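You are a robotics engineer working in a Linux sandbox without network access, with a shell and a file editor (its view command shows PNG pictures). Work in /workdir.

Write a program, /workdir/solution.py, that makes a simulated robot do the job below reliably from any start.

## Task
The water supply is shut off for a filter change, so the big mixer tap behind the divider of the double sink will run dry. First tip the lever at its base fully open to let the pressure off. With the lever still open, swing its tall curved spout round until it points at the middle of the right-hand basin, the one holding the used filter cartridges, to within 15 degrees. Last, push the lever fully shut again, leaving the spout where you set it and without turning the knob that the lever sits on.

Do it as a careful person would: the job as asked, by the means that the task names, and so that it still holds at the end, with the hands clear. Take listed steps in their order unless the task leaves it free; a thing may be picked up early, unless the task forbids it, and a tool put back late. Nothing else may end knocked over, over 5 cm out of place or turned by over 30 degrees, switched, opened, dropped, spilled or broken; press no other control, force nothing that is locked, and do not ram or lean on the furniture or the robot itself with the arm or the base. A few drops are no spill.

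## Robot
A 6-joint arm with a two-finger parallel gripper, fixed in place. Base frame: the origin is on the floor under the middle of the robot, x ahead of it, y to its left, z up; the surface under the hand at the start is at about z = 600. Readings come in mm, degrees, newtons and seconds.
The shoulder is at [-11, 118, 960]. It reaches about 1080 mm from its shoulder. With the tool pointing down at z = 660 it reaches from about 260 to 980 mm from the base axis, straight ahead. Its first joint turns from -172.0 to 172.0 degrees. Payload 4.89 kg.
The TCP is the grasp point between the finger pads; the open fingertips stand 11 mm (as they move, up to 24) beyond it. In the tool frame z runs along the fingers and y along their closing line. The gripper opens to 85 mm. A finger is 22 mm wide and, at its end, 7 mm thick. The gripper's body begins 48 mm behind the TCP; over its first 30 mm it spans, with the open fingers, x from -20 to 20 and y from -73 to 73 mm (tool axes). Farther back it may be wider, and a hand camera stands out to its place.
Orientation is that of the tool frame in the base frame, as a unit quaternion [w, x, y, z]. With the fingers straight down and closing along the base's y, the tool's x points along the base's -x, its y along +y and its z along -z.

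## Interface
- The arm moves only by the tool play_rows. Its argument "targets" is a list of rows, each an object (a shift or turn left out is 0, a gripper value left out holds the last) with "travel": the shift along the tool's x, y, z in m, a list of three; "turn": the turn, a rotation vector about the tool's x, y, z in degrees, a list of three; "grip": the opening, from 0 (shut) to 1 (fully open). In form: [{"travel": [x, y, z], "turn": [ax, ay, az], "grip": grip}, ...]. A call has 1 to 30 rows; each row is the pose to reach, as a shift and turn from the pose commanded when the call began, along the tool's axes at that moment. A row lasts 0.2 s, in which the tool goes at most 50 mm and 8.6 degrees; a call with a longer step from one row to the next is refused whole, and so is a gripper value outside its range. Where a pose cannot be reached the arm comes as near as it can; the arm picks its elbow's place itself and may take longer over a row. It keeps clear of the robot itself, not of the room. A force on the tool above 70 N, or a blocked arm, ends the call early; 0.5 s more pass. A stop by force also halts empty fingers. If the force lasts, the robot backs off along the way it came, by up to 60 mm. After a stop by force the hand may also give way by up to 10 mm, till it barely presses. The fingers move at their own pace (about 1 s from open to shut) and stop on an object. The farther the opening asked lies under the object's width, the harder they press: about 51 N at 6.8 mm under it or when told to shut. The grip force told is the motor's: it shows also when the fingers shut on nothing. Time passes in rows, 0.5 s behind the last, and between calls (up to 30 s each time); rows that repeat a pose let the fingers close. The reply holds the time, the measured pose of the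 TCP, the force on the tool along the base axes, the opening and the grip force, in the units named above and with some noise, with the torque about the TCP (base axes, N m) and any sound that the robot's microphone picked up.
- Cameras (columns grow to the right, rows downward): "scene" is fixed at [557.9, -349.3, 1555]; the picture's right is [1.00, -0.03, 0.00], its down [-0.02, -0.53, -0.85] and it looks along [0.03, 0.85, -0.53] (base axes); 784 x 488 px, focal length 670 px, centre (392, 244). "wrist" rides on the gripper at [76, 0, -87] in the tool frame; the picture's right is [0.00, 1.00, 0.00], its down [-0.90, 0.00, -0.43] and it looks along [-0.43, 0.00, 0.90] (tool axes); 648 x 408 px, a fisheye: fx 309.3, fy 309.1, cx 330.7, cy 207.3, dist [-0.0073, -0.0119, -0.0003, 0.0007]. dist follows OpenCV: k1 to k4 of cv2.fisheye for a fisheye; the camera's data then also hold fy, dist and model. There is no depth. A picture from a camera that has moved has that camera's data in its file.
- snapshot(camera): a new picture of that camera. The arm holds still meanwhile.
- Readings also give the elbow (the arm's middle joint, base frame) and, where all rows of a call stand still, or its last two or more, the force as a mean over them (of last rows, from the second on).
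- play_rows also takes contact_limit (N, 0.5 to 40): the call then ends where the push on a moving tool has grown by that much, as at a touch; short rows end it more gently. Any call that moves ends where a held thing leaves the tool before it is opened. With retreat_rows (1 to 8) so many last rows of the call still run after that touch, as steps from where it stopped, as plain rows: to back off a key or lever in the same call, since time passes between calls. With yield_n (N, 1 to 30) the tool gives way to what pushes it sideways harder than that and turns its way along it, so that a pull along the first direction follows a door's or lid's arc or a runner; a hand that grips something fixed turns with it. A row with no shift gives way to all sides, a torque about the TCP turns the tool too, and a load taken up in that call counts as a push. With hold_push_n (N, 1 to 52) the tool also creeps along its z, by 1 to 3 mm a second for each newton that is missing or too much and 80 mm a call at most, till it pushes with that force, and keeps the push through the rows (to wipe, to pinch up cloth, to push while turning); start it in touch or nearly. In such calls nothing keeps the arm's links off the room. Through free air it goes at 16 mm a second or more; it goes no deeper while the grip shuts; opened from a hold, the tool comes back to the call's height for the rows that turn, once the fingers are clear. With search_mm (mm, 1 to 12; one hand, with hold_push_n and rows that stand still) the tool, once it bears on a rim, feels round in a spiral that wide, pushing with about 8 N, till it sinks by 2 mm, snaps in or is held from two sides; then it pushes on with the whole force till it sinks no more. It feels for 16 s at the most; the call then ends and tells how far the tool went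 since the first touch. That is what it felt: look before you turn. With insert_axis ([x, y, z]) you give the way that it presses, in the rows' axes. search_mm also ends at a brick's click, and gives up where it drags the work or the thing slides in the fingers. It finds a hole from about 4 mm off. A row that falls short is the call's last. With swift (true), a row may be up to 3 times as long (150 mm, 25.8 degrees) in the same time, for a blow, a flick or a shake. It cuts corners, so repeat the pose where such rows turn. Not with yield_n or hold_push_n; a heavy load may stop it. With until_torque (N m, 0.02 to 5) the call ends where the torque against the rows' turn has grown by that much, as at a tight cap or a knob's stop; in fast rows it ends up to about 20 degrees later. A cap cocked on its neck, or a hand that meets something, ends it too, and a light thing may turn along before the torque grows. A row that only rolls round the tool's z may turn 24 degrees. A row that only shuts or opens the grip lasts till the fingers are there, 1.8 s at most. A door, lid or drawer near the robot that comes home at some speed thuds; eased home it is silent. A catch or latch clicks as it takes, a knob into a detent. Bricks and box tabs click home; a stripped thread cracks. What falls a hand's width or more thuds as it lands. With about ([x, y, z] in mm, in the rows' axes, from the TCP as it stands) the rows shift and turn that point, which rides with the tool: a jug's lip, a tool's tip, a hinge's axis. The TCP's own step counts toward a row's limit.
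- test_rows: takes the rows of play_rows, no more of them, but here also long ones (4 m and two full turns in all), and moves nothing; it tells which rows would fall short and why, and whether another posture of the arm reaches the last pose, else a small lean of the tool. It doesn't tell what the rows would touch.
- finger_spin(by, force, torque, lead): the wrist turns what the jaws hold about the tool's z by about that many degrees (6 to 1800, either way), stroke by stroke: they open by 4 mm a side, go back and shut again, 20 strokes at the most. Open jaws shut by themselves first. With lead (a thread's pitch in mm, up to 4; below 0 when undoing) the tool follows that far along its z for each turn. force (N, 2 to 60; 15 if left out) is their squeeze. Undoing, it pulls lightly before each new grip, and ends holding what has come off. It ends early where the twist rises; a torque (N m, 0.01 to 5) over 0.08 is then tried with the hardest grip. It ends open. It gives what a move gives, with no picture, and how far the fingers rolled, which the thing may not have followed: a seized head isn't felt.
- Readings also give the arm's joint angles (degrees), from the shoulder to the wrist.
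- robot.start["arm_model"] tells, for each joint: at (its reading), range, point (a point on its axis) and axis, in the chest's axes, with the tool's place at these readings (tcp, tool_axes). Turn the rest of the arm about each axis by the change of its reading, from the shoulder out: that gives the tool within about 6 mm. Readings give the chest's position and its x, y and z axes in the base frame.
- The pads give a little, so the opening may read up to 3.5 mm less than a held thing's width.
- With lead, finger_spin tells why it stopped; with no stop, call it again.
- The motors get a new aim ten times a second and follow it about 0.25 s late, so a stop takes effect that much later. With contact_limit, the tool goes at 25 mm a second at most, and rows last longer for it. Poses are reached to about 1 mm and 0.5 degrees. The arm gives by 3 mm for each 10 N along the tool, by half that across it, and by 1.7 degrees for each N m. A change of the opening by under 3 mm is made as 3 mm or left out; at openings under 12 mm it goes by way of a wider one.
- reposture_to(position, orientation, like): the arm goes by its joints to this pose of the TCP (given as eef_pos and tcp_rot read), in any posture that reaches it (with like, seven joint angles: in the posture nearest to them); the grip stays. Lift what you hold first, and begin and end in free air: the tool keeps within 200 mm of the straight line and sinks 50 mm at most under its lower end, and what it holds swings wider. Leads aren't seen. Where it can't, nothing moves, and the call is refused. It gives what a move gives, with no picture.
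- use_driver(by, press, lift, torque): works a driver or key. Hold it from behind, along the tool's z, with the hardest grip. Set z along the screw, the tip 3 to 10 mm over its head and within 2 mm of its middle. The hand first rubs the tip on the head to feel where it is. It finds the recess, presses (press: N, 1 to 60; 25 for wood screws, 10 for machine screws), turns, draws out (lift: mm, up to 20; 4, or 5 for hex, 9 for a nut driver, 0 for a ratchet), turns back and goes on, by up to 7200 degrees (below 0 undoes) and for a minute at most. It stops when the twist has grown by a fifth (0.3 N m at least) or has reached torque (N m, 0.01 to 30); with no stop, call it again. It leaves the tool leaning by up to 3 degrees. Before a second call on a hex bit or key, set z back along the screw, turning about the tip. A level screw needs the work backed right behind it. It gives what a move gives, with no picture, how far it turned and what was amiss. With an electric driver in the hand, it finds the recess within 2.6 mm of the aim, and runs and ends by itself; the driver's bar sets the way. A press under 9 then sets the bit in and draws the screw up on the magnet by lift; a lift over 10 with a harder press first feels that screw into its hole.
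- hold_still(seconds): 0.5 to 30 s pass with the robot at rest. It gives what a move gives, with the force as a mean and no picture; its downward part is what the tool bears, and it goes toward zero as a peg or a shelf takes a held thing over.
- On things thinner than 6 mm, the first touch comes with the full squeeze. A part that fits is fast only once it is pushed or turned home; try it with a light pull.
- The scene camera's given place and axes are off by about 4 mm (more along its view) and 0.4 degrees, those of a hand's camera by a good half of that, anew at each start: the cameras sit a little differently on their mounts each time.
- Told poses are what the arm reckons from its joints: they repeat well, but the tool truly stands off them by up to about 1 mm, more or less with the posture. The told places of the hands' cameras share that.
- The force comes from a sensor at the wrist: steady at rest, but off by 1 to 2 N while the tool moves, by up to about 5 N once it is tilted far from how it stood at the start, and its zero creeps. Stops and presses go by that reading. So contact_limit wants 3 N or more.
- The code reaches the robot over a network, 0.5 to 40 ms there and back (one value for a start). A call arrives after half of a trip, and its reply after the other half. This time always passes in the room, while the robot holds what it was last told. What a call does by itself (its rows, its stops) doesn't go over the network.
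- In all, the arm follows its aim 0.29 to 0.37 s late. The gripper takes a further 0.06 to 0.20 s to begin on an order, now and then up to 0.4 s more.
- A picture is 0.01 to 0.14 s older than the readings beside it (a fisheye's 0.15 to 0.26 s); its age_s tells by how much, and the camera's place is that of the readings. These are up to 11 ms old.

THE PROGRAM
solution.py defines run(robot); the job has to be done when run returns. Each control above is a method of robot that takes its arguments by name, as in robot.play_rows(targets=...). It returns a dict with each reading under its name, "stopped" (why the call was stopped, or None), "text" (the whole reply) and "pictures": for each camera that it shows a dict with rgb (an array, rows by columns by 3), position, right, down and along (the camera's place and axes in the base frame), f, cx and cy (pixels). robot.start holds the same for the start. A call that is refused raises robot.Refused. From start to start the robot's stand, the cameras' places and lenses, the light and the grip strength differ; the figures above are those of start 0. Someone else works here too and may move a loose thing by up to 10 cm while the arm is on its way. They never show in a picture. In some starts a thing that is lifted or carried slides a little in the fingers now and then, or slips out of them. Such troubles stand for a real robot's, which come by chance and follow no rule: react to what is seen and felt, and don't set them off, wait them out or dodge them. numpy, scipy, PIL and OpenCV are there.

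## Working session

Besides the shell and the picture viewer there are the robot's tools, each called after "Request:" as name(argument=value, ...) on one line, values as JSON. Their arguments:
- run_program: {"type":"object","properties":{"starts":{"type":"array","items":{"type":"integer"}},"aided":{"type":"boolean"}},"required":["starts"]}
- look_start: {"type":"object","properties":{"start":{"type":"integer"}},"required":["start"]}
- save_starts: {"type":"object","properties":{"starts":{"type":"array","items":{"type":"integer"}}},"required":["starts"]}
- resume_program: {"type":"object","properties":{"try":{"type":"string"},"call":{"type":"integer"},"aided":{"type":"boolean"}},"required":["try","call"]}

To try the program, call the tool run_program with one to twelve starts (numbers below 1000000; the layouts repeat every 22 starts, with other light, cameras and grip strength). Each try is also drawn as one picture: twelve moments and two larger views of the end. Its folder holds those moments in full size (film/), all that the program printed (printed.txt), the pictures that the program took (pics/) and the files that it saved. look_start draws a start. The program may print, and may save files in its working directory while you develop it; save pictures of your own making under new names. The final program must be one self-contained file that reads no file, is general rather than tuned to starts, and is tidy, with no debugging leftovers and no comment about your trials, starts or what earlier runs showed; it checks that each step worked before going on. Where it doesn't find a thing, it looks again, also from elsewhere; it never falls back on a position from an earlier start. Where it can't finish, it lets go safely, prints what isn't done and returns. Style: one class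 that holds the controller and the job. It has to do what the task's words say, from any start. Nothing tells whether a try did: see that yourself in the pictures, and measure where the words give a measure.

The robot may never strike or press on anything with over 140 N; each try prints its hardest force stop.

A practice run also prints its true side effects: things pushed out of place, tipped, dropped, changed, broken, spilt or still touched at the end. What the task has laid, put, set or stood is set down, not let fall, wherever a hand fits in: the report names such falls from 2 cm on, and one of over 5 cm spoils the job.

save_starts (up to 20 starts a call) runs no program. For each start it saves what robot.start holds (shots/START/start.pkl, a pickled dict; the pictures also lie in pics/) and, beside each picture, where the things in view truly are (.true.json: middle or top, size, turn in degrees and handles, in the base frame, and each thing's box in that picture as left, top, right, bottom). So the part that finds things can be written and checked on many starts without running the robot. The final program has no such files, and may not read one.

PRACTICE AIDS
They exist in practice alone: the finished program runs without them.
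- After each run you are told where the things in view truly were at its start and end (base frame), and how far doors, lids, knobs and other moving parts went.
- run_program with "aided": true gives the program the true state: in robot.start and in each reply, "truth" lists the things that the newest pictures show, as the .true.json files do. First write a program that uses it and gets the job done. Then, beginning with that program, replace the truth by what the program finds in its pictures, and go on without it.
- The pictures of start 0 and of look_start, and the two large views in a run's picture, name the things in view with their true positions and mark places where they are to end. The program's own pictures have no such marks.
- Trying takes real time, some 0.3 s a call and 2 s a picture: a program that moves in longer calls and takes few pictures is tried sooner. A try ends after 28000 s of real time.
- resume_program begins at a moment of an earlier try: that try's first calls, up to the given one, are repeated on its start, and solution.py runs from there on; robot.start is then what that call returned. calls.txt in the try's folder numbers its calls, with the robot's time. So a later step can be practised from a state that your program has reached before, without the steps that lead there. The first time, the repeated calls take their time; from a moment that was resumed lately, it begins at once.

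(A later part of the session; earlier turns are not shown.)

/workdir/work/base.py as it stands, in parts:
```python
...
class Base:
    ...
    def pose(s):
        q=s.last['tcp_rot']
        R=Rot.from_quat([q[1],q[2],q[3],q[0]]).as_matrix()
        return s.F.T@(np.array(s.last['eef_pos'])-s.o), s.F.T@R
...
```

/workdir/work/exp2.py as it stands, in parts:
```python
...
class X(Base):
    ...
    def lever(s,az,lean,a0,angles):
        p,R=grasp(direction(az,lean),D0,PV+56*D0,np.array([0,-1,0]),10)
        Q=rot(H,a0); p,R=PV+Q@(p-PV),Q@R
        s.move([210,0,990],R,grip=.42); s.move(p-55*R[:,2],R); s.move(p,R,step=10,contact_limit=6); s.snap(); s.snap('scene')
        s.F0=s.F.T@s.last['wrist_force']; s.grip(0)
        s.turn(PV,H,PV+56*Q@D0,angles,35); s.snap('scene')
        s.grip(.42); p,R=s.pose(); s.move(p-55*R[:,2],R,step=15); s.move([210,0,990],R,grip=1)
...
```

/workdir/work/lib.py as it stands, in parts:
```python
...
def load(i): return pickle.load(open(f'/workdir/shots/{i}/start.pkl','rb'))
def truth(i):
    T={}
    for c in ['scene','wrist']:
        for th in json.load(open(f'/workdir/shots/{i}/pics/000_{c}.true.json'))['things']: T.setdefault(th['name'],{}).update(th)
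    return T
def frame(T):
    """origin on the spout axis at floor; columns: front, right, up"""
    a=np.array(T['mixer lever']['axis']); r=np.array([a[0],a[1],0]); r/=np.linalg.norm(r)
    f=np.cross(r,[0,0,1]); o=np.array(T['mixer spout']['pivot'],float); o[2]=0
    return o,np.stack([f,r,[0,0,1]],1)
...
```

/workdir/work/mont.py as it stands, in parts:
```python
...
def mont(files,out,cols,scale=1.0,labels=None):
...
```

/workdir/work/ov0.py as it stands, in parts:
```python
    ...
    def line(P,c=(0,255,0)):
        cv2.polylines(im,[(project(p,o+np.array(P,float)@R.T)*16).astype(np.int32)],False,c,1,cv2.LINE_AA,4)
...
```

View /workdir/runs/004_start0/film.png

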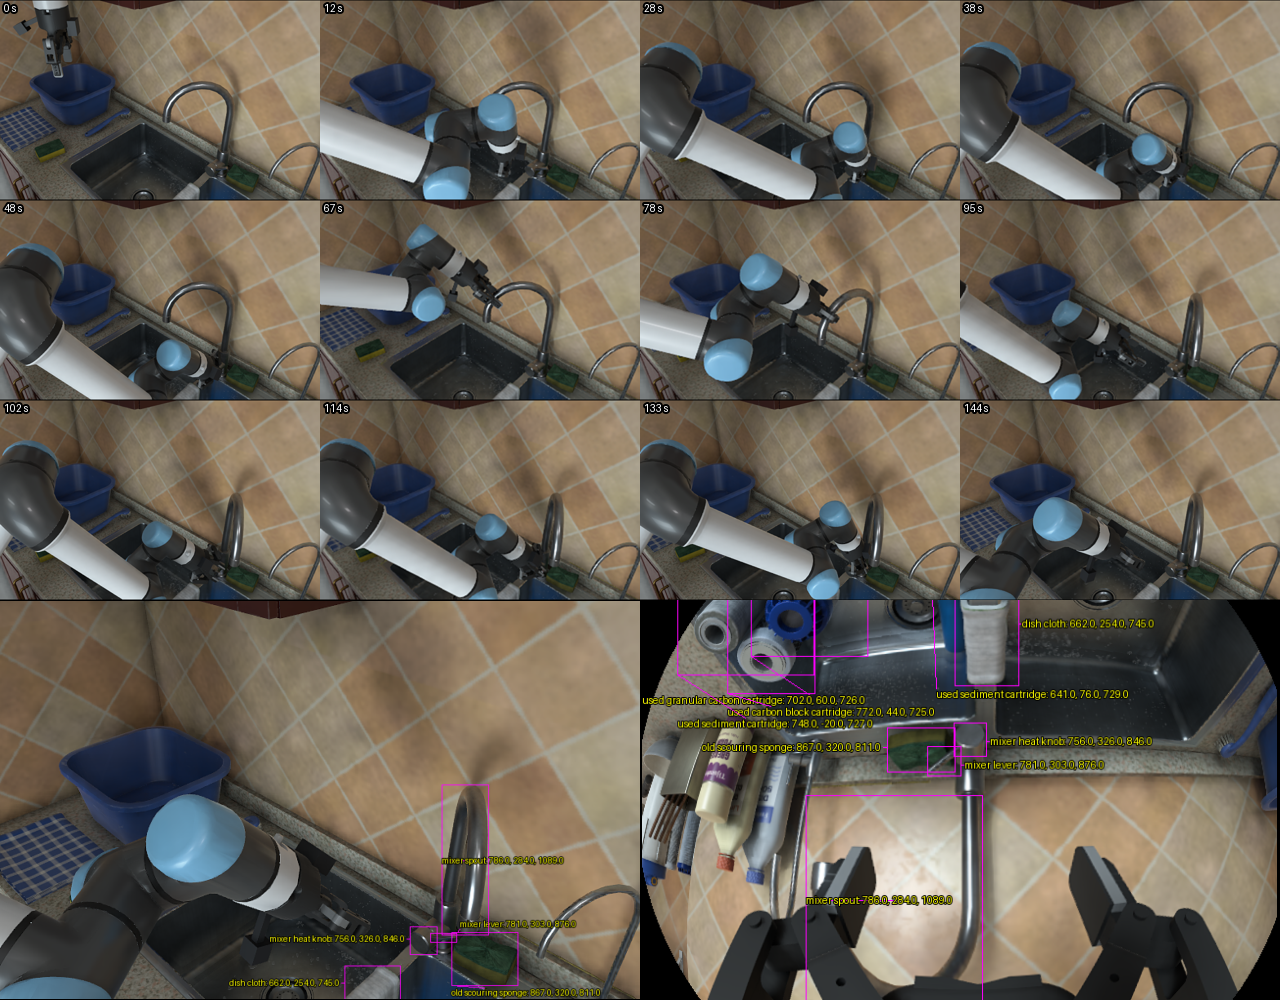

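Create /workdir/solution.py:
```python
"""Opens the mixer tap's lever, swings its spout over the right-hand basin, shuts the lever.

The tap and the sink are found by fitting their outline to the edges in the pictures.
Lever and spout are pinched and turned about their own axes, and each step is checked
by feel and by sight.

Lengths are in mm, angles in degrees, forces in N. The tap's frame has its origin where
the spout's axis meets the sink's rim, x towards the sink's front, y to the right, z up.
A pose is a pair (position, rotation matrix).
"""
import cv2
import numpy as np
from scipy import fft
from scipy.spatial.transform import Rotation

X, Y, Z = np.eye(3)

# The shape of the tap, in its own frame.
TUBE_RADIUS = 11.7
ARCH_RADIUS = 102.5
ARCH_CENTRE_Z = 270.6
BODY_RADIUS = 21.7
KNOB_RADIUS = 20.5
KNOB_FACE = np.array([72.5, -2.8, 55.6])
LEVER_PIVOT = np.array([59.7, -2.8, 55.6])
LEVER_RADIUS = 4.0
LEVER_TRAVEL = 28.0

# The shape of the sink: back, front, left and right edge of each rectangle.
LEFT_BASIN = np.array([-12.0, 376.4, -432.8, -42.2])
RIGHT_BASIN = np.array([38.4, 373.1, -12.1, 311.5])
SINK_RIM = np.array([-34.5, 397.5, -469.4, 331.4])
COUNTER_FRONT = 505.7

# What is expected of each fitted quantity, and within how much.
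PRIORS = {
    "basin": (RIGHT_BASIN, np.full(4, 10.0)),
    "wrist": (np.zeros(6), np.array([2.5, 2.5, 3.0, 0.25, 0.25, 0.25])),
    "scene": (np.zeros(6), np.array([4.0, 4.0, 6.0, 0.4, 0.4, 0.4])),
}
FIXED_PARTS = ("sink", "riser", "body", "knob")
ALL_PARTS = FIXED_PARTS + ("arch", "lever")
EDGE_CONTRAST = 0.06    # step in log brightness that counts as half an edge
CHANCE_SUPPORT = 0.3    # the support that an outline gets from mere clutter
GOOD_SUPPORT = 0.5      # the support from which an outline counts as seen

# The hand.
CAMERA_AT = np.array([76.0, 0.0, -87.0])
CAMERA_TILT = 25.4
FULL_GAP = 85.0
LEVER_HOLD = 56.0       # where the lever is pinched, from its pivot
SPOUT_HOLD = 50.0       # where the spout is pinched, in degrees past the arch's top
STOP_PUSH = 10.0        # growth of the force that tells a stop
MOST_PUSH = 58.0

ATTEMPTS = 3
LEVER_TOLERANCE = 4.0
SPOUT_TOLERANCE = 5.0
KNOB_TOLERANCE = 4.0


def unit(vector):
    return vector / np.linalg.norm(vector, axis=-1, keepdims=True)


def rotation(axis, angle):
    return Rotation.from_rotvec(np.asarray(axis) * angle, degrees=True).as_matrix()


def rotation_between(a, b):
    """The rotation vector, along the axes of a, that turns a into b."""
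    return Rotation.from_matrix(a.T @ b).as_rotvec(degrees=True)


def direction(azimuth, lean=90.0):
    """The unit vector that leans from z by lean towards the azimuth."""
    return rotation(Z, azimuth) @ rotation(Y, lean) @ Z


def turned(pose, pivot, axis, angle):
    turn = rotation(axis, angle)
    return pivot + turn @ (pose[0] - pivot), turn @ pose[1]


def backed_off(pose, distance):
    return pose[0] - distance * pose[1][:, 2], pose[1]


def segment(start, end, count):
    """Points and tangents along a straight line."""
    points = np.linspace(start, end, count)
    return points, np.tile(unit(points[-1] - points[0]), (count, 1))


def arc(centre, first, second, radius, angles):
    """Points and tangents along a circle that runs from the first axis to the second."""
    angles = np.radians(angles)[:, None]
    cos, sin = np.cos(angles), np.sin(angles)
    return centre + radius * (cos * first + sin * second), cos * second - sin * first


def sink_edges(right_basin, count):
    """Points and tangents of the sink's edges; the brighter side is to the tangent's right."""
    edges = [segment([COUNTER_FRONT, 500, 0], [COUNTER_FRONT, -600, 0], 2 * count)]
    for back, front, left, right in (LEFT_BASIN, right_basin, SINK_RIM):
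        corners = np.array([[back, left, 0], [front, left, 0], [front, right, 0], [back, right, 0]])
        for start, end in zip(corners, np.roll(corners, -1, axis=0)):
            rounding = 25 * unit(end - start)
            edges.append(segment(start + rounding, end - rounding, count))
    return tuple(np.vstack(column) for column in zip(*edges))


def project(picture, points):
    """Pixels of points given along the camera's axes, and whether they are in view."""
    x, y, depth = np.moveaxis(points, -1, 0)
    off_axis = np.hypot(x, y) + 1e-9
    angle = np.arctan2(off_axis, depth)
    if picture.get("model") == "fisheye":
        radius = angle * np.polyval([*picture["dist"][::-1], 1.0], angle ** 2)
    else:
        radius = np.tan(np.minimum(angle, 1.2))
    column = picture["cx"] + picture["f"] * radius * x / off_axis
    row = picture["cy"] + picture.get("fy", picture["f"]) * radius * y / off_axis
    height, width = picture["rgb"].shape[:2]
    in_view = (angle < 1.0) & (column > 5) & (column < width - 6) & (row > 5) & (row < height - 6)
    return np.stack([column, row], axis=-1), in_view


def behind_hand(view, points):
    """Whether the open hand hides points, given in the base frame, from its own camera."""
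    if view["camera"] != "wrist":
        return np.zeros(points.shape[:-1], bool)
    rays = (points - view["pose"][0]) @ view["tool_axes"]
    at_fingers = CAMERA_AT + rays * CAMERA_AT[0] / np.maximum(-rays[..., :1], 1e-6)
    side, ahead = np.abs(at_fingers[..., 1]), at_fingers[..., 2]
    return (ahead < -35) | ((ahead < 34) & (side > 28) & (side < 105))


def behind_balls(eye, points, centres, radii):
    """Whether any of the balls lies between the eye and each point."""
    distances = np.linalg.norm(points - eye, axis=1, keepdims=True)
    nearest = unit(points - eye) @ (centres - eye).T
    miss = ((centres - eye) ** 2).sum(axis=1) - nearest ** 2
    return ((miss < radii ** 2) & (nearest > 0) & (nearest + 0.7 * radii < distances)).any(axis=1)


class TapJob:
    """The arm's controller and the job at the tap."""

    def __init__(self, robot):
        self.robot = robot
        self.reading = robot.start
        self.command = self.measured_pose()
        self.at_work = False
        self.to_do = ["open the lever", "swing the spout", "shut the lever", "check the result"]
        self.state = {name: mean.copy() for name, (mean, _) in PRIORS.items()}
        self.state.update(place=np.zeros(4), spout=np.zeros(1), lever=np.zeros(1), knob=np.zeros(1))

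    # ------------------------------------------------------------------ the job

    def run(self):
        try:
            self.find_tap()
            self.survey()
            knob_at_start = self.angle("knob")
            self.set_lever(LEVER_TRAVEL)
            self.to_do.pop(0)
            self.aim_spout()
            self.to_do.pop(0)
            self.set_lever(0.0)
            self.to_do.pop(0)
            self.check_result(knob_at_start)
        except (RuntimeError, self.robot.Refused) as trouble:
            self.let_go_safely()
            print(f"Stopped: {trouble}. Not done: {', '.join(self.to_do)}.")

    def find_tap(self):
        """Finds the tap roughly, looking round with the hand if the first pictures don't do."""
        views = [self.view(name, picture) for name, picture in self.reading["pictures"].items()]
        position, axes = self.command
        drawn_in = position * [0.85, 0.85, 1.0]
        for swivel in (0, 50, -50, None):
            if self.locate(views):
                return
            if swivel is not None:
                self.move((drawn_in, rotation(Z, swivel) @ axes), gap=FULL_GAP)
                views = [self.snapshot("scene"), self.snapshot("wrist")]
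        raise RuntimeError("the tap was not found")

    def survey(self):
        """Measures the tap, the basin and the hand camera's mounting from several sides."""
        self.leave_tap()
        views = [self.look([420, -20, 480], [150, -20, 90]), self.look_from_front()]
        self.fit(views, FIXED_PARTS, ["place"], (8, 5, 3))
        self.find_spout(views)
        views += self.look_at_lever()
        unknowns = ["place", "basin", "wrist", "spout"]
        self.fit(views, FIXED_PARTS + ("arch",), unknowns, (5, 4, 3))
        self.find_lever(views[1:], np.arange(0, 181, 3))
        self.fit(views, ALL_PARTS, unknowns + ["lever", "knob"], (2.5, 2, 2))
        if min(self.support(views, (part,)) for part in ("riser", "arch", "lever")) < GOOD_SUPPORT:
            self.see_spout()
            self.see_lever(np.arange(0, 181, 3))

    def set_lever(self, goal):
        """Tips the lever to its stop at the goal, without turning the knob."""
        for _ in range(ATTEMPTS):
            pivot, hinge, point, pinch = self.lever_pinch()
            at_stop = False
            if self.take_hold(pinch, 2 * LEVER_RADIUS):
                at_stop = self.turn_to_stop(pivot, hinge, point, goal - self.angle("lever"))
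            self.leave_tap()
            self.see_lever(self.angle("knob") + np.arange(-12, 13, 2))
            if at_stop and abs(self.angle("lever") - goal) < LEVER_TOLERANCE:
                self.state["lever"][0] = goal
                return
        raise RuntimeError("the lever did not come to its stop")

    def aim_spout(self):
        """Swings the spout till it points at the middle of the right-hand basin."""
        self.see_spout()
        for _ in range(ATTEMPTS):
            pivot, point, pinch = self.spout_pinch()
            if self.take_hold(pinch, 2 * TUBE_RADIUS):
                self.turn_by(pivot, Z, point, self.spout_error())
            self.leave_tap()
            self.see_spout()
            if abs(self.spout_error()) < SPOUT_TOLERANCE:
                break
        else:
            raise RuntimeError("the spout does not point at the basin")
        self.see_lever(self.angle("knob") + np.arange(-12, 13, 2))
        if self.angle("lever") < LEVER_TRAVEL - 2 * LEVER_TOLERANCE:
            raise RuntimeError("the lever did not stay open")

    def check_result(self, knob_at_start):
        self.see_spout()
        knob_turn = self.angle("knob") - knob_at_start
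        if abs(self.spout_error()) > 2 * SPOUT_TOLERANCE:
            raise RuntimeError("the spout did not stay where it was set")
        if abs(knob_turn) > KNOB_TOLERANCE:
            raise RuntimeError(f"the knob has turned by {knob_turn:.0f} degrees")
        print(f"Done: the lever was opened and shut again, the spout is {self.spout_error():.1f} "
              f"degrees off the basin's middle, and the knob has turned by {knob_turn:.1f}.")

    def spout_error(self):
        """The swing that is left till the spout points at the basin's middle."""
        back, front, left, right = self.state["basin"]
        return np.degrees(np.arctan2(left + right, back + front)) - self.angle("spout")

    # ------------------------------------------------------------------ holding and turning

    def beside_spout(self, by):
        """The azimuth that lies so many degrees from the spout, on its roomier side."""
        return self.angle("spout") - np.copysign(by, self.angle("spout"))

    def lever_pinch(self):
        """Pivot, hinge axis, point to hold and hand pose for the lever, in the base frame.

        The hand leans away from the spout, and its pads face the way that the lever tips.
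        """
        origin, axes = self.tap_pose(self.state)
        hinge, along = self.lever_axes(self.state)
        back = rotation(hinge, self.angle("lever")) @ direction(self.beside_spout(60), 28)
        point = LEVER_PIVOT + LEVER_HOLD * along
        pinch = self.pinch_pose(point + 10 * back, back, along, -Y)
        return origin + axes @ LEVER_PIVOT, axes @ hinge, origin + axes @ point, pinch

    def spout_pinch(self):
        """Pivot, point to hold and hand pose for the spout, in the base frame."""
        origin, axes = self.tap_pose(self.state)
        outward, back = direction(self.angle("spout")), direction(self.angle("spout"), SPOUT_HOLD)
        point = ARCH_RADIUS * (outward + back) + ARCH_CENTRE_Z * Z
        along = direction(self.angle("spout"), SPOUT_HOLD + 90)
        return origin, origin + axes @ point, self.pinch_pose(point, back, along, outward)

    def pinch_pose(self, position, back, along, camera_side):
        """The hand's pose, coming from back, for a rod that runs along; from the tap's frame."""
        closing = unit(np.cross(back, along))
        if np.cross(back, closing) @ camera_side < 0:
            closing = -closing
        return self.in_base(position, np.stack([np.cross(back, closing), closing, -back], axis=1))

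    def take_hold(self, pinch, width):
        """Closes the fingers on a rod of that width; tells whether they have it."""
        self.move(backed_off(pinch, 140), gap=width + 32)
        self.at_work = True
        if not (self.try_move(backed_off(pinch, 55), step=25)
                and self.try_move(pinch, step=8, contact_limit=5)):
            return False
        self.rest_force = self.settled_force()
        self.set_gap(0)
        return width - 4 < self.reading["finger_gap"] < width + 6

    def turner(self, pivot, axis, point, sense):
        """A function that turns the holding hand about the axis, to an angle from here.

        It returns how far the held point has truly come, and how hard it resists.
        """
        start, (position, axes) = self.command, self.measured_pose()
        in_hand = axes.T @ (point - position)
        first_way = unit(np.cross(sense * axis, point - pivot))

        def turn(angles):
            stopped = self.play([turned(start, pivot, sense * axis, angle) for angle in angles])
            if stopped:
                raise RuntimeError(f"the turn was stopped ({stopped})")
            position, axes = self.measured_pose()
            way = unit(np.cross(sense * axis, position + axes @ in_hand - pivot))
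            come = np.degrees(np.arctan2(np.cross(first_way, way) @ axis * sense, first_way @ way))
            return come, (self.rest_force - self.reading["wrist_force"]) @ way

        return turn

    def turn_to_stop(self, pivot, axis, point, expected):
        """Turns the held part till it is felt at its stop; tells whether that is as expected."""
        turn = self.turner(pivot, axis, point, np.sign(expected))
        expected = abs(expected)
        asked, come, push, sliding_push = 0.0, 0.0, 0.0, 0.0
        while push < MOST_PUSH and come < expected + 2 * LEVER_TOLERANCE:
            near_stop = come > expected - LEVER_TOLERANCE
            if not near_stop:
                sliding_push = max(sliding_push, push)
            elif push > sliding_push + STOP_PUSH:
                break
            steps = asked + np.array([1.0] if near_stop or push > MOST_PUSH / 2 else [1.5, 3.0])
            asked = steps[-1]
            come, push = turn(steps)
        turn(np.linspace(asked, come + 1.0, 5)[1:])
        return abs(come - expected) < 2 * LEVER_TOLERANCE

    def turn_by(self, pivot, axis, point, wanted):
        """Turns the held part by the wanted angle, unless it resists too much."""
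        turn = self.turner(pivot, axis, point, np.sign(wanted))
        wanted = abs(wanted)
        asked, come, push = 0.0, 0.0, 0.0
        while come < wanted - 0.5 and push < MOST_PUSH:
            stride = min(wanted - come, 15.0 if come > 2 and push < MOST_PUSH / 3 else 2.0)
            steps = np.linspace(asked, asked + stride, 6)[1:]
            asked = steps[-1]
            come, push = turn(steps)
        turn([come])

    def leave_tap(self):
        """Lets go, draws the hand straight back and takes it out in front of the tap."""
        if self.at_work:
            self.set_gap(min(self.reading["finger_gap"] + 28, FULL_GAP))
            self.move(backed_off(self.command, 50), step=12)
            self.move(backed_off(self.command, 70), step=25)
            self.at_work = False
        origin, axes = self.tap_pose(self.state)
        missing = 210 - (self.command[0] - origin) @ axes[:, 0]
        if missing > 0:
            self.move((self.command[0] + missing * axes[:, 0], self.command[1]))

    def let_go_safely(self):
        if self.at_work:
            try:
                self.leave_tap()
            except (RuntimeError, self.robot.Refused) as trouble:
                print(f"The hand could not be drawn clear: {trouble}.")

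    # ------------------------------------------------------------------ moving the arm

    def measured_pose(self):
        w, x, y, z = self.reading["tcp_rot"]
        return np.array(self.reading["eef_pos"]), Rotation.from_quat([x, y, z, w]).as_matrix()

    def in_base(self, position, axes):
        origin, tap_axes = self.tap_pose(self.state)
        return origin + tap_axes @ position, tap_axes @ axes

    def play(self, poses, gap=None, **options):
        """Runs the hand through the poses; returns why it was stopped, or None."""
        position, axes = self.command
        rows = [{"travel": (axes.T @ (to - position) / 1000).tolist(),
                 "turn": rotation_between(axes, to_axes).tolist()} for to, to_axes in poses]
        if gap is not None:
            rows = [dict(row, grip=gap / FULL_GAP) for row in rows]
        self.reading = self.robot.play_rows(targets=rows, **options)
        self.command = self.measured_pose() if self.reading["stopped"] else poses[-1]
        return self.reading["stopped"]

    def try_move(self, pose, gap=None, step=40, **options):
        """Moves the free hand straight to the pose; tells whether it got there."""
        for _ in range(4):
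            position, axes = self.command
            shift, turn = pose[0] - position, rotation_between(axes, pose[1])
            count = int(max(np.linalg.norm(shift) / step, np.linalg.norm(turn) / 7)) + 1
            shares = np.arange(1, count + 1)[:29] / count
            poses = [(position + share * shift, axes @ rotation(turn, share)) for share in shares]
            stopped = self.play(poses + poses[-1:], gap, **options)
            position, axes = self.command = self.measured_pose()
            if stopped:
                return False
            if (np.linalg.norm(pose[0] - position) < 2
                    and np.linalg.norm(rotation_between(axes, pose[1])) < 1.2):
                return True
        return False

    def move(self, pose, **options):
        if not self.try_move(pose, **options):
            raise RuntimeError(f"the arm fell short ({self.reading['stopped'] or 'out of reach'})")

    def set_gap(self, gap):
        self.play([self.command], gap)
        self.play([self.command] * 2)

    def settled_force(self):
        self.play([self.command] * 3)
        return np.array(self.reading["wrist_force"])

    # ------------------------------------------------------------------ looking

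    def view(self, camera, picture):
        """A picture with its camera's pose and its brightness and colour, on a log scale."""
        axes = np.stack([picture["right"], picture["down"], picture["along"]], axis=1)
        logs = np.log(cv2.GaussianBlur(np.float32(picture["rgb"]), (0, 0), 0.7) + 12)
        brightness = logs.mean(axis=2, keepdims=True)
        return {"camera": camera, "picture": picture, "tool_axes": self.measured_pose()[1],
                "pose": (np.array(picture["position"]), Rotation.from_matrix(axes).as_matrix()),
                "shades": np.dstack([brightness, 2 * (logs - brightness)])}

    def snapshot(self, camera):
        return self.view(camera, self.robot.snapshot(camera=camera)["pictures"][camera])

    def look(self, eye, target):
        """A picture by the hand's camera from eye to target, both in the tap's frame."""
        along = unit(np.subtract(target, eye))
        right = unit(np.cross(Z, along))
        axes = np.stack([np.cross(right, along), right, along], axis=1) @ rotation(Y, CAMERA_TILT)
        self.move(self.in_base(eye - axes @ CAMERA_AT, axes), gap=FULL_GAP)
        self.settled_force()
        return self.snapshot("wrist")

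    def look_from_front(self, side=-20, height=290):
        return self.look([400, side, height], [60, 0, 150])

    def look_at_lever(self, height=175):
        """Two low, close pictures, which show the lever against the wall."""
        return [self.look(300 * direction(self.beside_spout(by)) + height * Z, [50, 10, 90])
                for by in (33, 60)]

    def see_spout(self):
        """Measures the spout's swing, from further places if it is not seen clearly."""
        views = []
        for side, height in ((-20, 290), (-120, 400), (30, 400)):
            views.append(self.look_from_front(side, height))
            if self.find_spout(views) > GOOD_SUPPORT:
                return
        raise RuntimeError("the spout is not seen")

    def see_lever(self, knob_angles):
        """Measures the lever's tip and the knob's turn, from further places if need be."""
        views = []
        for height in (175, 150, 205):
            views += self.look_at_lever(height)
            if self.find_lever(views, knob_angles) > GOOD_SUPPORT:
                return
        raise RuntimeError("the lever is not seen")

    # ------------------------------------------------------------------ the model

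    def angle(self, name):
        return float(self.state[name][0])

    @staticmethod
    def tap_pose(state):
        return state["place"][:3], rotation(Z, state["place"][3])

    @staticmethod
    def lever_axes(state):
        """The axis about which the lever tips open, and the way that the lever points."""
        shut = rotation(X, state["knob"][0]) @ Y
        hinge = np.cross(shut, X)
        return hinge, rotation(hinge, state["lever"][0]) @ shut

    def tubes(self, state, part):
        """A part as a list of (centres, tangents, radius); a radius of 0 is a sharp edge."""
        if part == "sink":
            return [(*sink_edges(state["basin"], 14), 0.0)]
        if part == "riser":
            return [(*segment(122 * Z, ARCH_CENTRE_Z * Z, 16), TUBE_RADIUS)]
        if part == "body":
            return [(*segment(22 * Z, 104 * Z, 12), BODY_RADIUS)]
        if part == "knob":
            return [(*segment(KNOB_FACE - 48 * X, KNOB_FACE - 4 * X, 8), KNOB_RADIUS),
                    (*arc(KNOB_FACE, Y, Z, KNOB_RADIUS, np.arange(0, 360, 15)), 0.0)]
        if part == "arch":
            outward = direction(state["spout"][0])
            centre = ARCH_RADIUS * outward + ARCH_CENTRE_Z * Z
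            return [(*arc(centre, -outward, Z, ARCH_RADIUS, np.arange(6, 181, 6)), TUBE_RADIUS)]
        along = self.lever_axes(state)[1]
        return [(*segment(LEVER_PIVOT + 26 * along, LEVER_PIVOT + 68 * along, 14), LEVER_RADIUS)]

    def camera_pose(self, view, state):
        """The camera's pose in the tap's frame, corrected for its mounting."""
        origin, tap_axes = self.tap_pose(state)
        (position, axes), mounting = view["pose"], state[view["camera"]]
        return (tap_axes.T @ (position + axes @ mounting[:3] - origin),
                tap_axes.T @ axes @ rotation(mounting[3:], 1.0))

    def outline(self, eye, state, parts):
        """Points, tangents and weights of the parts' outline as seen from the eye."""
        pieces = []
        for part in parts:
            for centres, tangents, radius in self.tubes(state, part):
                weights = np.full(len(centres), 0.5 if part == "sink" else 1.0)
                if radius == 0:
                    pieces.append((centres, tangents, weights))
                    continue
                to_eye = np.cross(tangents, np.cross(eye - centres, tangents))
                sine = np.minimum(radius / np.linalg.norm(to_eye, axis=1, keepdims=True), 0.9)
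                aside = np.sqrt(1 - sine ** 2) * np.cross(tangents, unit(to_eye))
                for side in (aside, -aside):
                    pieces.append((centres + radius * (side + sine * unit(to_eye)), tangents, weights))
        return [np.concatenate(column) for column in zip(*pieces)]

    def outline_pixels(self, view, state, parts):
        eye, axes = self.camera_pose(view, state)
        return project(view["picture"], (self.outline(eye, state, parts)[0] - eye) @ axes)[0]

    def edges(self, view, state, parts, reach):
        """The edges in the picture that lie within reach (pixels) across the parts' outline.

        Returns, for each point of the outline, whether it can be seen, the edge's pixel
        and normal, its strength from 0 to 1, and the point's weight.
        """
        eye, axes = self.camera_pose(view, state)
        points, tangents, weights = self.outline(eye, state, parts)
        pixels, visible = project(view["picture"], (points - eye) @ axes)
        along = unit(project(view["picture"], (points + tangents - eye) @ axes)[0] - pixels + 1e-9)
        normals = along[:, ::-1] * [1, -1]

        solids = [tube for part in {"riser", "body", "knob", *parts} - {"sink"}
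                  for tube in self.tubes(state, part) if tube[2] > 0]
        radii = np.concatenate([np.full(len(centres), 0.95 * r) for centres, _, r in solids])
        origin, tap_axes = self.tap_pose(state)
        visible &= ~behind_balls(eye, points, np.vstack([tube[0] for tube in solids]), radii)
        visible &= ~behind_hand(view, origin + points @ tap_axes.T)

        offsets = np.arange(-reach - 0.75, reach + 0.76, 0.25)
        across = pixels[:, None] + offsets[:, None] * normals[:, None]
        profile = np.mean([cv2.remap(view["shades"], np.float32(across + slide * along[:, None]),
                                     None, cv2.INTER_CUBIC) for slide in range(-2, 3)], axis=0)
        steps = np.linalg.norm(profile[:, 4:] - profile[:, :-4], axis=2)
        peaks = steps[:, 1:-1] * ((steps[:, 1:-1] >= steps[:, :-2]) & (steps[:, 1:-1] > steps[:, 2:]))
        strengths, offsets = peaks / (peaks + EDGE_CONTRAST), offsets[3:-3]
        best = np.argmax(strengths * np.exp(-1.4 * (offsets / reach) ** 2), axis=1)
        strengths = strengths[np.arange(len(best)), best]
        return visible, pixels + offsets[best, None] * normals, normals, strengths, weights

    def support(self, views, parts, state=None, reach=1.0):
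        """How well the pictures bear out the parts' outline, from 0 to 1."""
        found = [self.edges(view, state or self.state, parts, reach) for view in views]
        seen = np.concatenate([strengths[visible] for visible, _, _, strengths, _ in found])
        doubt = 0.1 * sum(len(visible) for visible, *_ in found)
        return (seen.sum() + doubt * CHANCE_SUPPORT) / (len(seen) + doubt)

    def fit(self, views, parts, unknowns, reaches):
        """Adjusts the unknowns till the parts' outline lies on the edges in the pictures."""
        slots = [(name, i) for name in unknowns for i in range(len(self.state[name]))]
        for reach in reaches:
            found = [self.edges(view, self.state, parts, reach) for view in views]
            trust = np.concatenate([visible * (strengths > 0.33) * strengths * weights
                                    for visible, _, _, strengths, weights in found])

            def misses():
                return trust * np.concatenate([
                    ((self.outline_pixels(view, self.state, parts) - pixels) * normals).sum(axis=1)
                    for view, (_, pixels, normals, _, _) in zip(views, found)])

            first, slopes = misses(), []
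            for name, i in slots:
                self.state[name][i] += 0.01
                slopes.append((misses() - first) / 0.01)
                self.state[name][i] -= 0.01
            slopes = np.array(slopes)
            stiffness = np.array([PRIORS[name][1][i] ** -2 if name in PRIORS else 0.01
                                  for name, i in slots])
            strain = np.array([self.state[name][i] - PRIORS[name][0][i] if name in PRIORS else 0.0
                               for name, i in slots])
            change = np.zeros(len(slots))
            for _ in range(5):
                weighted = slopes / (1 + ((first + change @ slopes) / (0.2 * reach)) ** 2)
                change = -np.linalg.solve(weighted @ slopes.T + np.diag(stiffness),
                                          weighted @ first + stiffness * strain)
            for (name, i), by in zip(slots, change):
                self.state[name][i] += by

    def find_spout(self, views):
        """Sets the spout's swing from the pictures; returns its support."""
        guesses = [dict(self.state, spout=np.array([a])) for a in np.arange(-100.0, 101.0, 1.5)]
        self.state = max(guesses, key=lambda guess: self.support(views, ("arch",), guess, 2.0))
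        self.fit(views, ("arch",), ["spout"], (3, 2))
        return self.support(views, ("arch",))

    def find_lever(self, views, knob_angles):
        """Sets the lever's tip and the knob's turn from the pictures; returns their support."""
        guesses = [dict(self.state, lever=np.array([tip]), knob=np.array([float(knob)]))
                   for tip in np.arange(-2.0, LEVER_TRAVEL + 3, 2.0) for knob in knob_angles]
        self.state = max(guesses, key=lambda guess: self.support(views, ("lever",), guess, 1.5))
        self.fit(views, ("lever",), ["lever", "knob"], (2, 1.5))
        return self.support(views, ("lever",))

    def locate(self, views):
        """Sets the tap's place from pictures taken anywhere; tells whether it is seen there."""
        blank, results = self.state, []
        for place in self.sink_guesses(views):
            self.state = {name: value.copy() for name, value in dict(blank, place=place).items()}
            self.fit(views, ("sink",), ["place"], (10, 8, 6))
            self.fit(views, FIXED_PARTS, ["place", "scene", "wrist"], (6, 4, 3))
            self.find_spout(views)
            self.fit(views, FIXED_PARTS + ("arch",), ["place", "scene", "wrist", "spout"], (3, 2))
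            support = min(self.support(views, ("sink",)), self.support(views, ("riser", "arch")))
            results.append((support, self.state))
        support, state = max(results, key=lambda result: result[0])
        self.state = state if support > GOOD_SUPPORT else blank
        return support > GOOD_SUPPORT

    def sink_guesses(self, views, count=3, cell=8.0, size=360):
        """The likeliest places (x, y, z, yaw) of the sink, by matching its plan to top views."""
        coordinates = (np.arange(size) - size // 2) * cell
        within_reach = np.hypot(*np.meshgrid(coordinates, coordinates)) < 1100
        heights = np.arange(650.0, 951.0, 20.0)
        spectra = fft.fft2([sum(self.top_view_slopes(view, coordinates, height) for view in views)
                            for height in heights])
        points, tangents = sink_edges(RIGHT_BASIN, 50)
        found = []
        for yaw in np.arange(0.0, 360.0, 2.0):
            turn = rotation(Z, yaw)
            cells, bright = np.int32(np.round(points @ turn.T / cell)), np.cross(tangents, Z) @ turn.T
            plan = np.zeros((size, size), np.complex64)
            np.add.at(plan, (cells[:, 1], cells[:, 0]), bright[:, 0] + 1j * bright[:, 1])
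            scores = fft.ifft2(spectra * fft.fft2(plan).conj()).real * within_reach
            level, row, column = np.unravel_index(scores.argmax(), scores.shape)
            found.append((scores.max(), [coordinates[column], coordinates[row], heights[level], yaw]))
        guesses = []
        for _, place in sorted(found, reverse=True):
            if all(np.cos(np.radians(place[3] - other[3])) < 0.99 for other in guesses):
                guesses.append(np.array(place))
        return guesses[:count]

    @staticmethod
    def top_view_slopes(view, coordinates, height):
        """The brightness gradient, as x + iy, of the picture cast onto a level plane."""
        x, y = np.meshgrid(coordinates, coordinates)
        points = np.dstack([x, y, np.full_like(x, height)])
        pixels, visible = project(view["picture"], (points - view["pose"][0]) @ view["pose"][1])
        visible = cv2.erode(np.uint8(visible & ~behind_hand(view, points)), np.ones((3, 3)))
        brightness = cv2.GaussianBlur(view["shades"][..., 0], (0, 0), 1.2)
        top_view = cv2.remap(brightness, np.float32(pixels), None, cv2.INTER_LINEAR)
        down, right = np.gradient(cv2.GaussianBlur(top_view, (0, 0), 0.7))
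        slopes = right + 1j * down
        return np.complex64(visible * slopes / (np.abs(slopes) + EDGE_CONTRAST))


def run(robot):
    TapJob(robot).run()
```

```text
Existing file was successfully overwritten at /workdir/solution.py
```

```bash
cd /workdir/work; cat > t_coarse.py <<'E'
import os; os.environ['OMP_NUM_THREADS']='1'; os.environ['OPENBLAS_NUM_THREADS']='1'
import sys,time; sys.path.insert(0,'..')
from lib import *
import solution as S
cv2.setNumThreads(1)
np.set_printoptions(suppress=True,linewidth=200,precision=2)
class R: pass
def one(i):
    r=R(); r.start=load(i); j=S.TapJob(r); o,F=frame(truth(i)); tr=np.r_[o[:2],790.4,np.degrees(np.arctan2(F[1,0],F[0,0]))%360]
    views=[j.view(n,p) for n,p in r.start['pictures'].items()]
    t=time.time(); log=[]
    sup=j.support
    def spy(v,parts,state=None,reach=1.0):
        x=sup(v,parts,state,reach)
        if state is None and parts!=('arch',): log.append(round(float(x),2))
        return x
    j.support=spy
    sg=j.sink_guesses; G=[]
    def spy2(v):
        g=sg(v); G.append(g[0]-tr); return g
    j.sink_guesses=spy2
    ok=j.locate(views)
    return f"{i} {ok} {G[0].round()} {(j.state['place']-tr).round(1)} {j.state['spout'].round(1)} {log} {time.time()-t:.0f}s"
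if __name__=='__main__':
    from multiprocessing import Pool
    ids=[int(a) for a in sys.argv[1:]] or sorted(int(a) for a in os.listdir('../shots'))
    with Pool(2) as p:
        for s in p.imap(one,ids): print(s,flush=True)
E
python3 t_coarse.py
```

```text
0 True [-10.   1.  -0.   1.] [-1.9  0.1 -0.6 -0.2] [-40.6] [0.64, 0.72, 0.4, 0.21, 0.45, 0.34] 5s
1 True [-3. -7. -0. -1.] [-0.8 -0.7  1.8  0. ] [-42.3] [0.58, 0.68, 0.39, 0.29, 0.42, 0.37] 5s
2 True [ 2.  2. -0.  1.] [-3.6  0.9  3.9  0.2] [-40.7] [0.61, 0.68, 0.35, 0.22, 0.43, 0.32] 4s
3 False [-10.   1.  -0.   1.] [-802.  -367.  -790.4 -225. ] [0.] [0.54, 0.42, 0.33, 0.27, 0.33, 0.34] 4s
4 True [-3.  2. -0.  1.] [0.7 0.1 3.8 0.1] [-42.1] [0.58, 0.67, 0.43, 0.22, 0.39, 0.38] 4s
5 True [-6.  2. -0. -1.] [-0.6  0.6 -1.8 -0.1] [-42.1] [0.62, 0.7, 0.37, 0.26, 0.39, 0.36] 4s
6 True [-2.  1. -0.  1.] [-2.1  1.5  0.6  0.1] [-41.8] [0.6, 0.62, 0.35, 0.25, 0.39, 0.28] 4s
7 True [-3.  1. -0.  1.] [-1.4 -0.6  4.5 -0.2] [-42.1] [0.62, 0.72, 0.39, 0.27, 0.31, 0.28] 4s
8 True [ 2.  2. -0.  1.] [ 0.9 -1.6  1.6  0.1] [-42.] [0.6, 0.69, 0.39, 0.32, 0.33, 0.25] 5s
9 True [-2.  2. -0.  1.] [ 1.5 -1.9  1.3 -0.3] [-42.2] [0.52, 0.71, 0.34, 0.27, 0.31, 0.38] 5s
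10 True [-3. -6. -0. -1.] [-3.8 -2.4  0.5 -0.1] [-41.] [0.62, 0.66, 0.37, 0.2, 0.42, 0.29] 5s
11 True [-6.  2. -0.  1.] [-3.5  0.5  1.6  0.1] [-41.7] [0.56, 0.7, 0.32, 0.3, 0.35, 0.2] 4s
12 True [ -2.   1. -20.  -1.] [-1.1  0.2 -3.6  0.1] [-42.] [0.59, 0.71, 0.38, 0.25, 0.33, 0.46] 4s
13 True [-3.  1. -0.  1.] [-0.4 -1.7 -0.9 -0.3] [-42.8] [0.65, 0.61, 0.36, 0.25, 0.4, 0.29] 4s
14 True [-6.  2. -0. -1.] [ 3.8  2.5 -0.4  0.2] [-42.] [0.62, 0.64, 0.28, 0.27, 0.29, 0.42] 5s
15 False [  5.   1. -20.   1.] [-731.  -367.  -790.4 -225. ] [0.] [0.54, 0.43, 0.34, 0.34, 0.46, 0.32] 5s
16 True [-14.   2.  -0.  -1.] [-1.6  2.3 -1.5  0.1] [-42.5] [0.61, 0.6, 0.34, 0.31, 0.39, 0.26] 5s
17 True [-3.  2. -0.  1.] [-7.1  1.  -0.3  0.2] [-42.2] [0.64, 0.69, 0.33, 0.21, 0.4, 0.29] 5s
18 True [ 2. 10. -0.  1.] [-3.2  0.2 -0.9 -0.1] [-42.4] [0.56, 0.68, 0.34, 0.19, 0.33, 0.26] 4s
19 True [-3. -7. -0.  1.] [-1.  -3.3  3.5 -0.1] [-41.9] [0.63, 0.72, 0.33, 0.27, 0.32, 0.24] 4s
20 True [-6.  2. -0.  1.] [-3.4 -2.   1.3 -0.1] [-42.4] [0.61, 0.71, 0.34, 0.3, 0.36, 0.21] 4s
21 True [-6.  2. -0. -1.] [ 3.1  1.8 -2.4  0.1] [-42.3] [0.62, 0.7, 0.4, 0.25, 0.34, 0.35] 4s
22 True [-10.   1. -20.  -1.] [-1.3  0.2 -6.   0. ] [-42.4] [0.6, 0.66, 0.4, 0.25, 0.35, 0.26] 4s
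23 True [-11.   1.  -0.   1.] [-1.6 -2.5 -0.2 -0. ] [-43.] [0.59, 0.59, 0.39, 0.2, 0.38, 0.2] 4s
24 True [ 2.  2. -0.  1.] [-0.7 -0.3  0.5  0.1] [-42.4] [0.63, 0.71, 0.37, 0.25, 0.37, 0.32] 4s
25 True [-2.  1. -0.  1.] [-6.1 -2.2 -2.5  0. ] [-45.5] [0.62, 0.52, 0.35, 0.36, 0.4, 0.35] 4s
```

```bash
cd /workdir/work; cat > dbg.py <<'E'
import sys; sys.path.insert(0,'..')
from lib import *; from mont import mont
import solution as S
np.set_printoptions(suppress=True,linewidth=200,precision=2)
class R: pass
def draw(j,v,parts=S.ALL_PARTS,sc=1.5,reach=1.0):
    im=cv2.resize(v['picture']['rgb'][...,::-1],None,fx=sc,fy=sc,interpolation=cv2.INTER_CUBIC)
    px=j.outline_pixels(v,j.state,parts); vis,_,_,st,_=j.edges(v,j.state,parts,reach)
    for u,a,s in zip(px,vis,st):
        if abs(u).max()<3000: cv2.circle(im,tuple((((u+.5)*sc-.5)*16).astype(int)),18,(255,0,0) if not a else (0,255,0) if s>.4 else (0,0,255),-1,cv2.LINE_AA,4)
    return im
if __name__=='__main__':
  ims=[]
  for i in map(int,sys.argv[1:]):
    r=R(); r.start=load(i); j=S.TapJob(r); S.GOOD_SUPPORT=0
    views=[j.view(n,p) for n,p in r.start['pictures'].items()]
    j.locate(views); print(j.state)
    ims+=[draw(j,v,S.FIXED_PARTS+('arch',),1.25) for v in views]
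  mont(ims,'ov.png',2)
E
python3 dbg.py 3 15 25
```

```text
{'basin': array([ 38.4, 373.1, -12.1, 311.5]), 'wrist': array([-0.43, -0.75,  0.42,  0.05, -0.04,  0.18]), 'scene': array([ 1.52, -0.44, -3.77, -0.24, -0.46,  0.03]), 'place': array([795.23, 364.87, 788.83, 225.08]), 'spout': array([-44.9]), 'lever': array([0.]), 'knob': array([0.])}
{'basin': array([ 38.4, 373.1, -12.1, 311.5]), 'wrist': array([-0.54,  0.27, -0.82, -0.02,  0.03, -0.04]), 'scene': array([0.53, 0.74, 4.3 , 0.22, 0.11, 0.21]), 'place': array([734.98, 365.13, 782.68, 224.94]), 'spout': array([-42.62]), 'lever': array([0.]), 'knob': array([0.])}
{'basin': array([ 38.4, 373.1, -12.1, 311.5]), 'wrist': array([ 0.52, -0.24,  0.1 ,  0.05,  0.01,  0.06]), 'scene': array([-0.91,  0.54, -2.51,  0.39, -0.21, -0.19]), 'place': array([795.94, 364.76, 787.88, 225.04]), 'spout': array([-45.53]), 'lever': array([0.]), 'knob': array([0.])}
```

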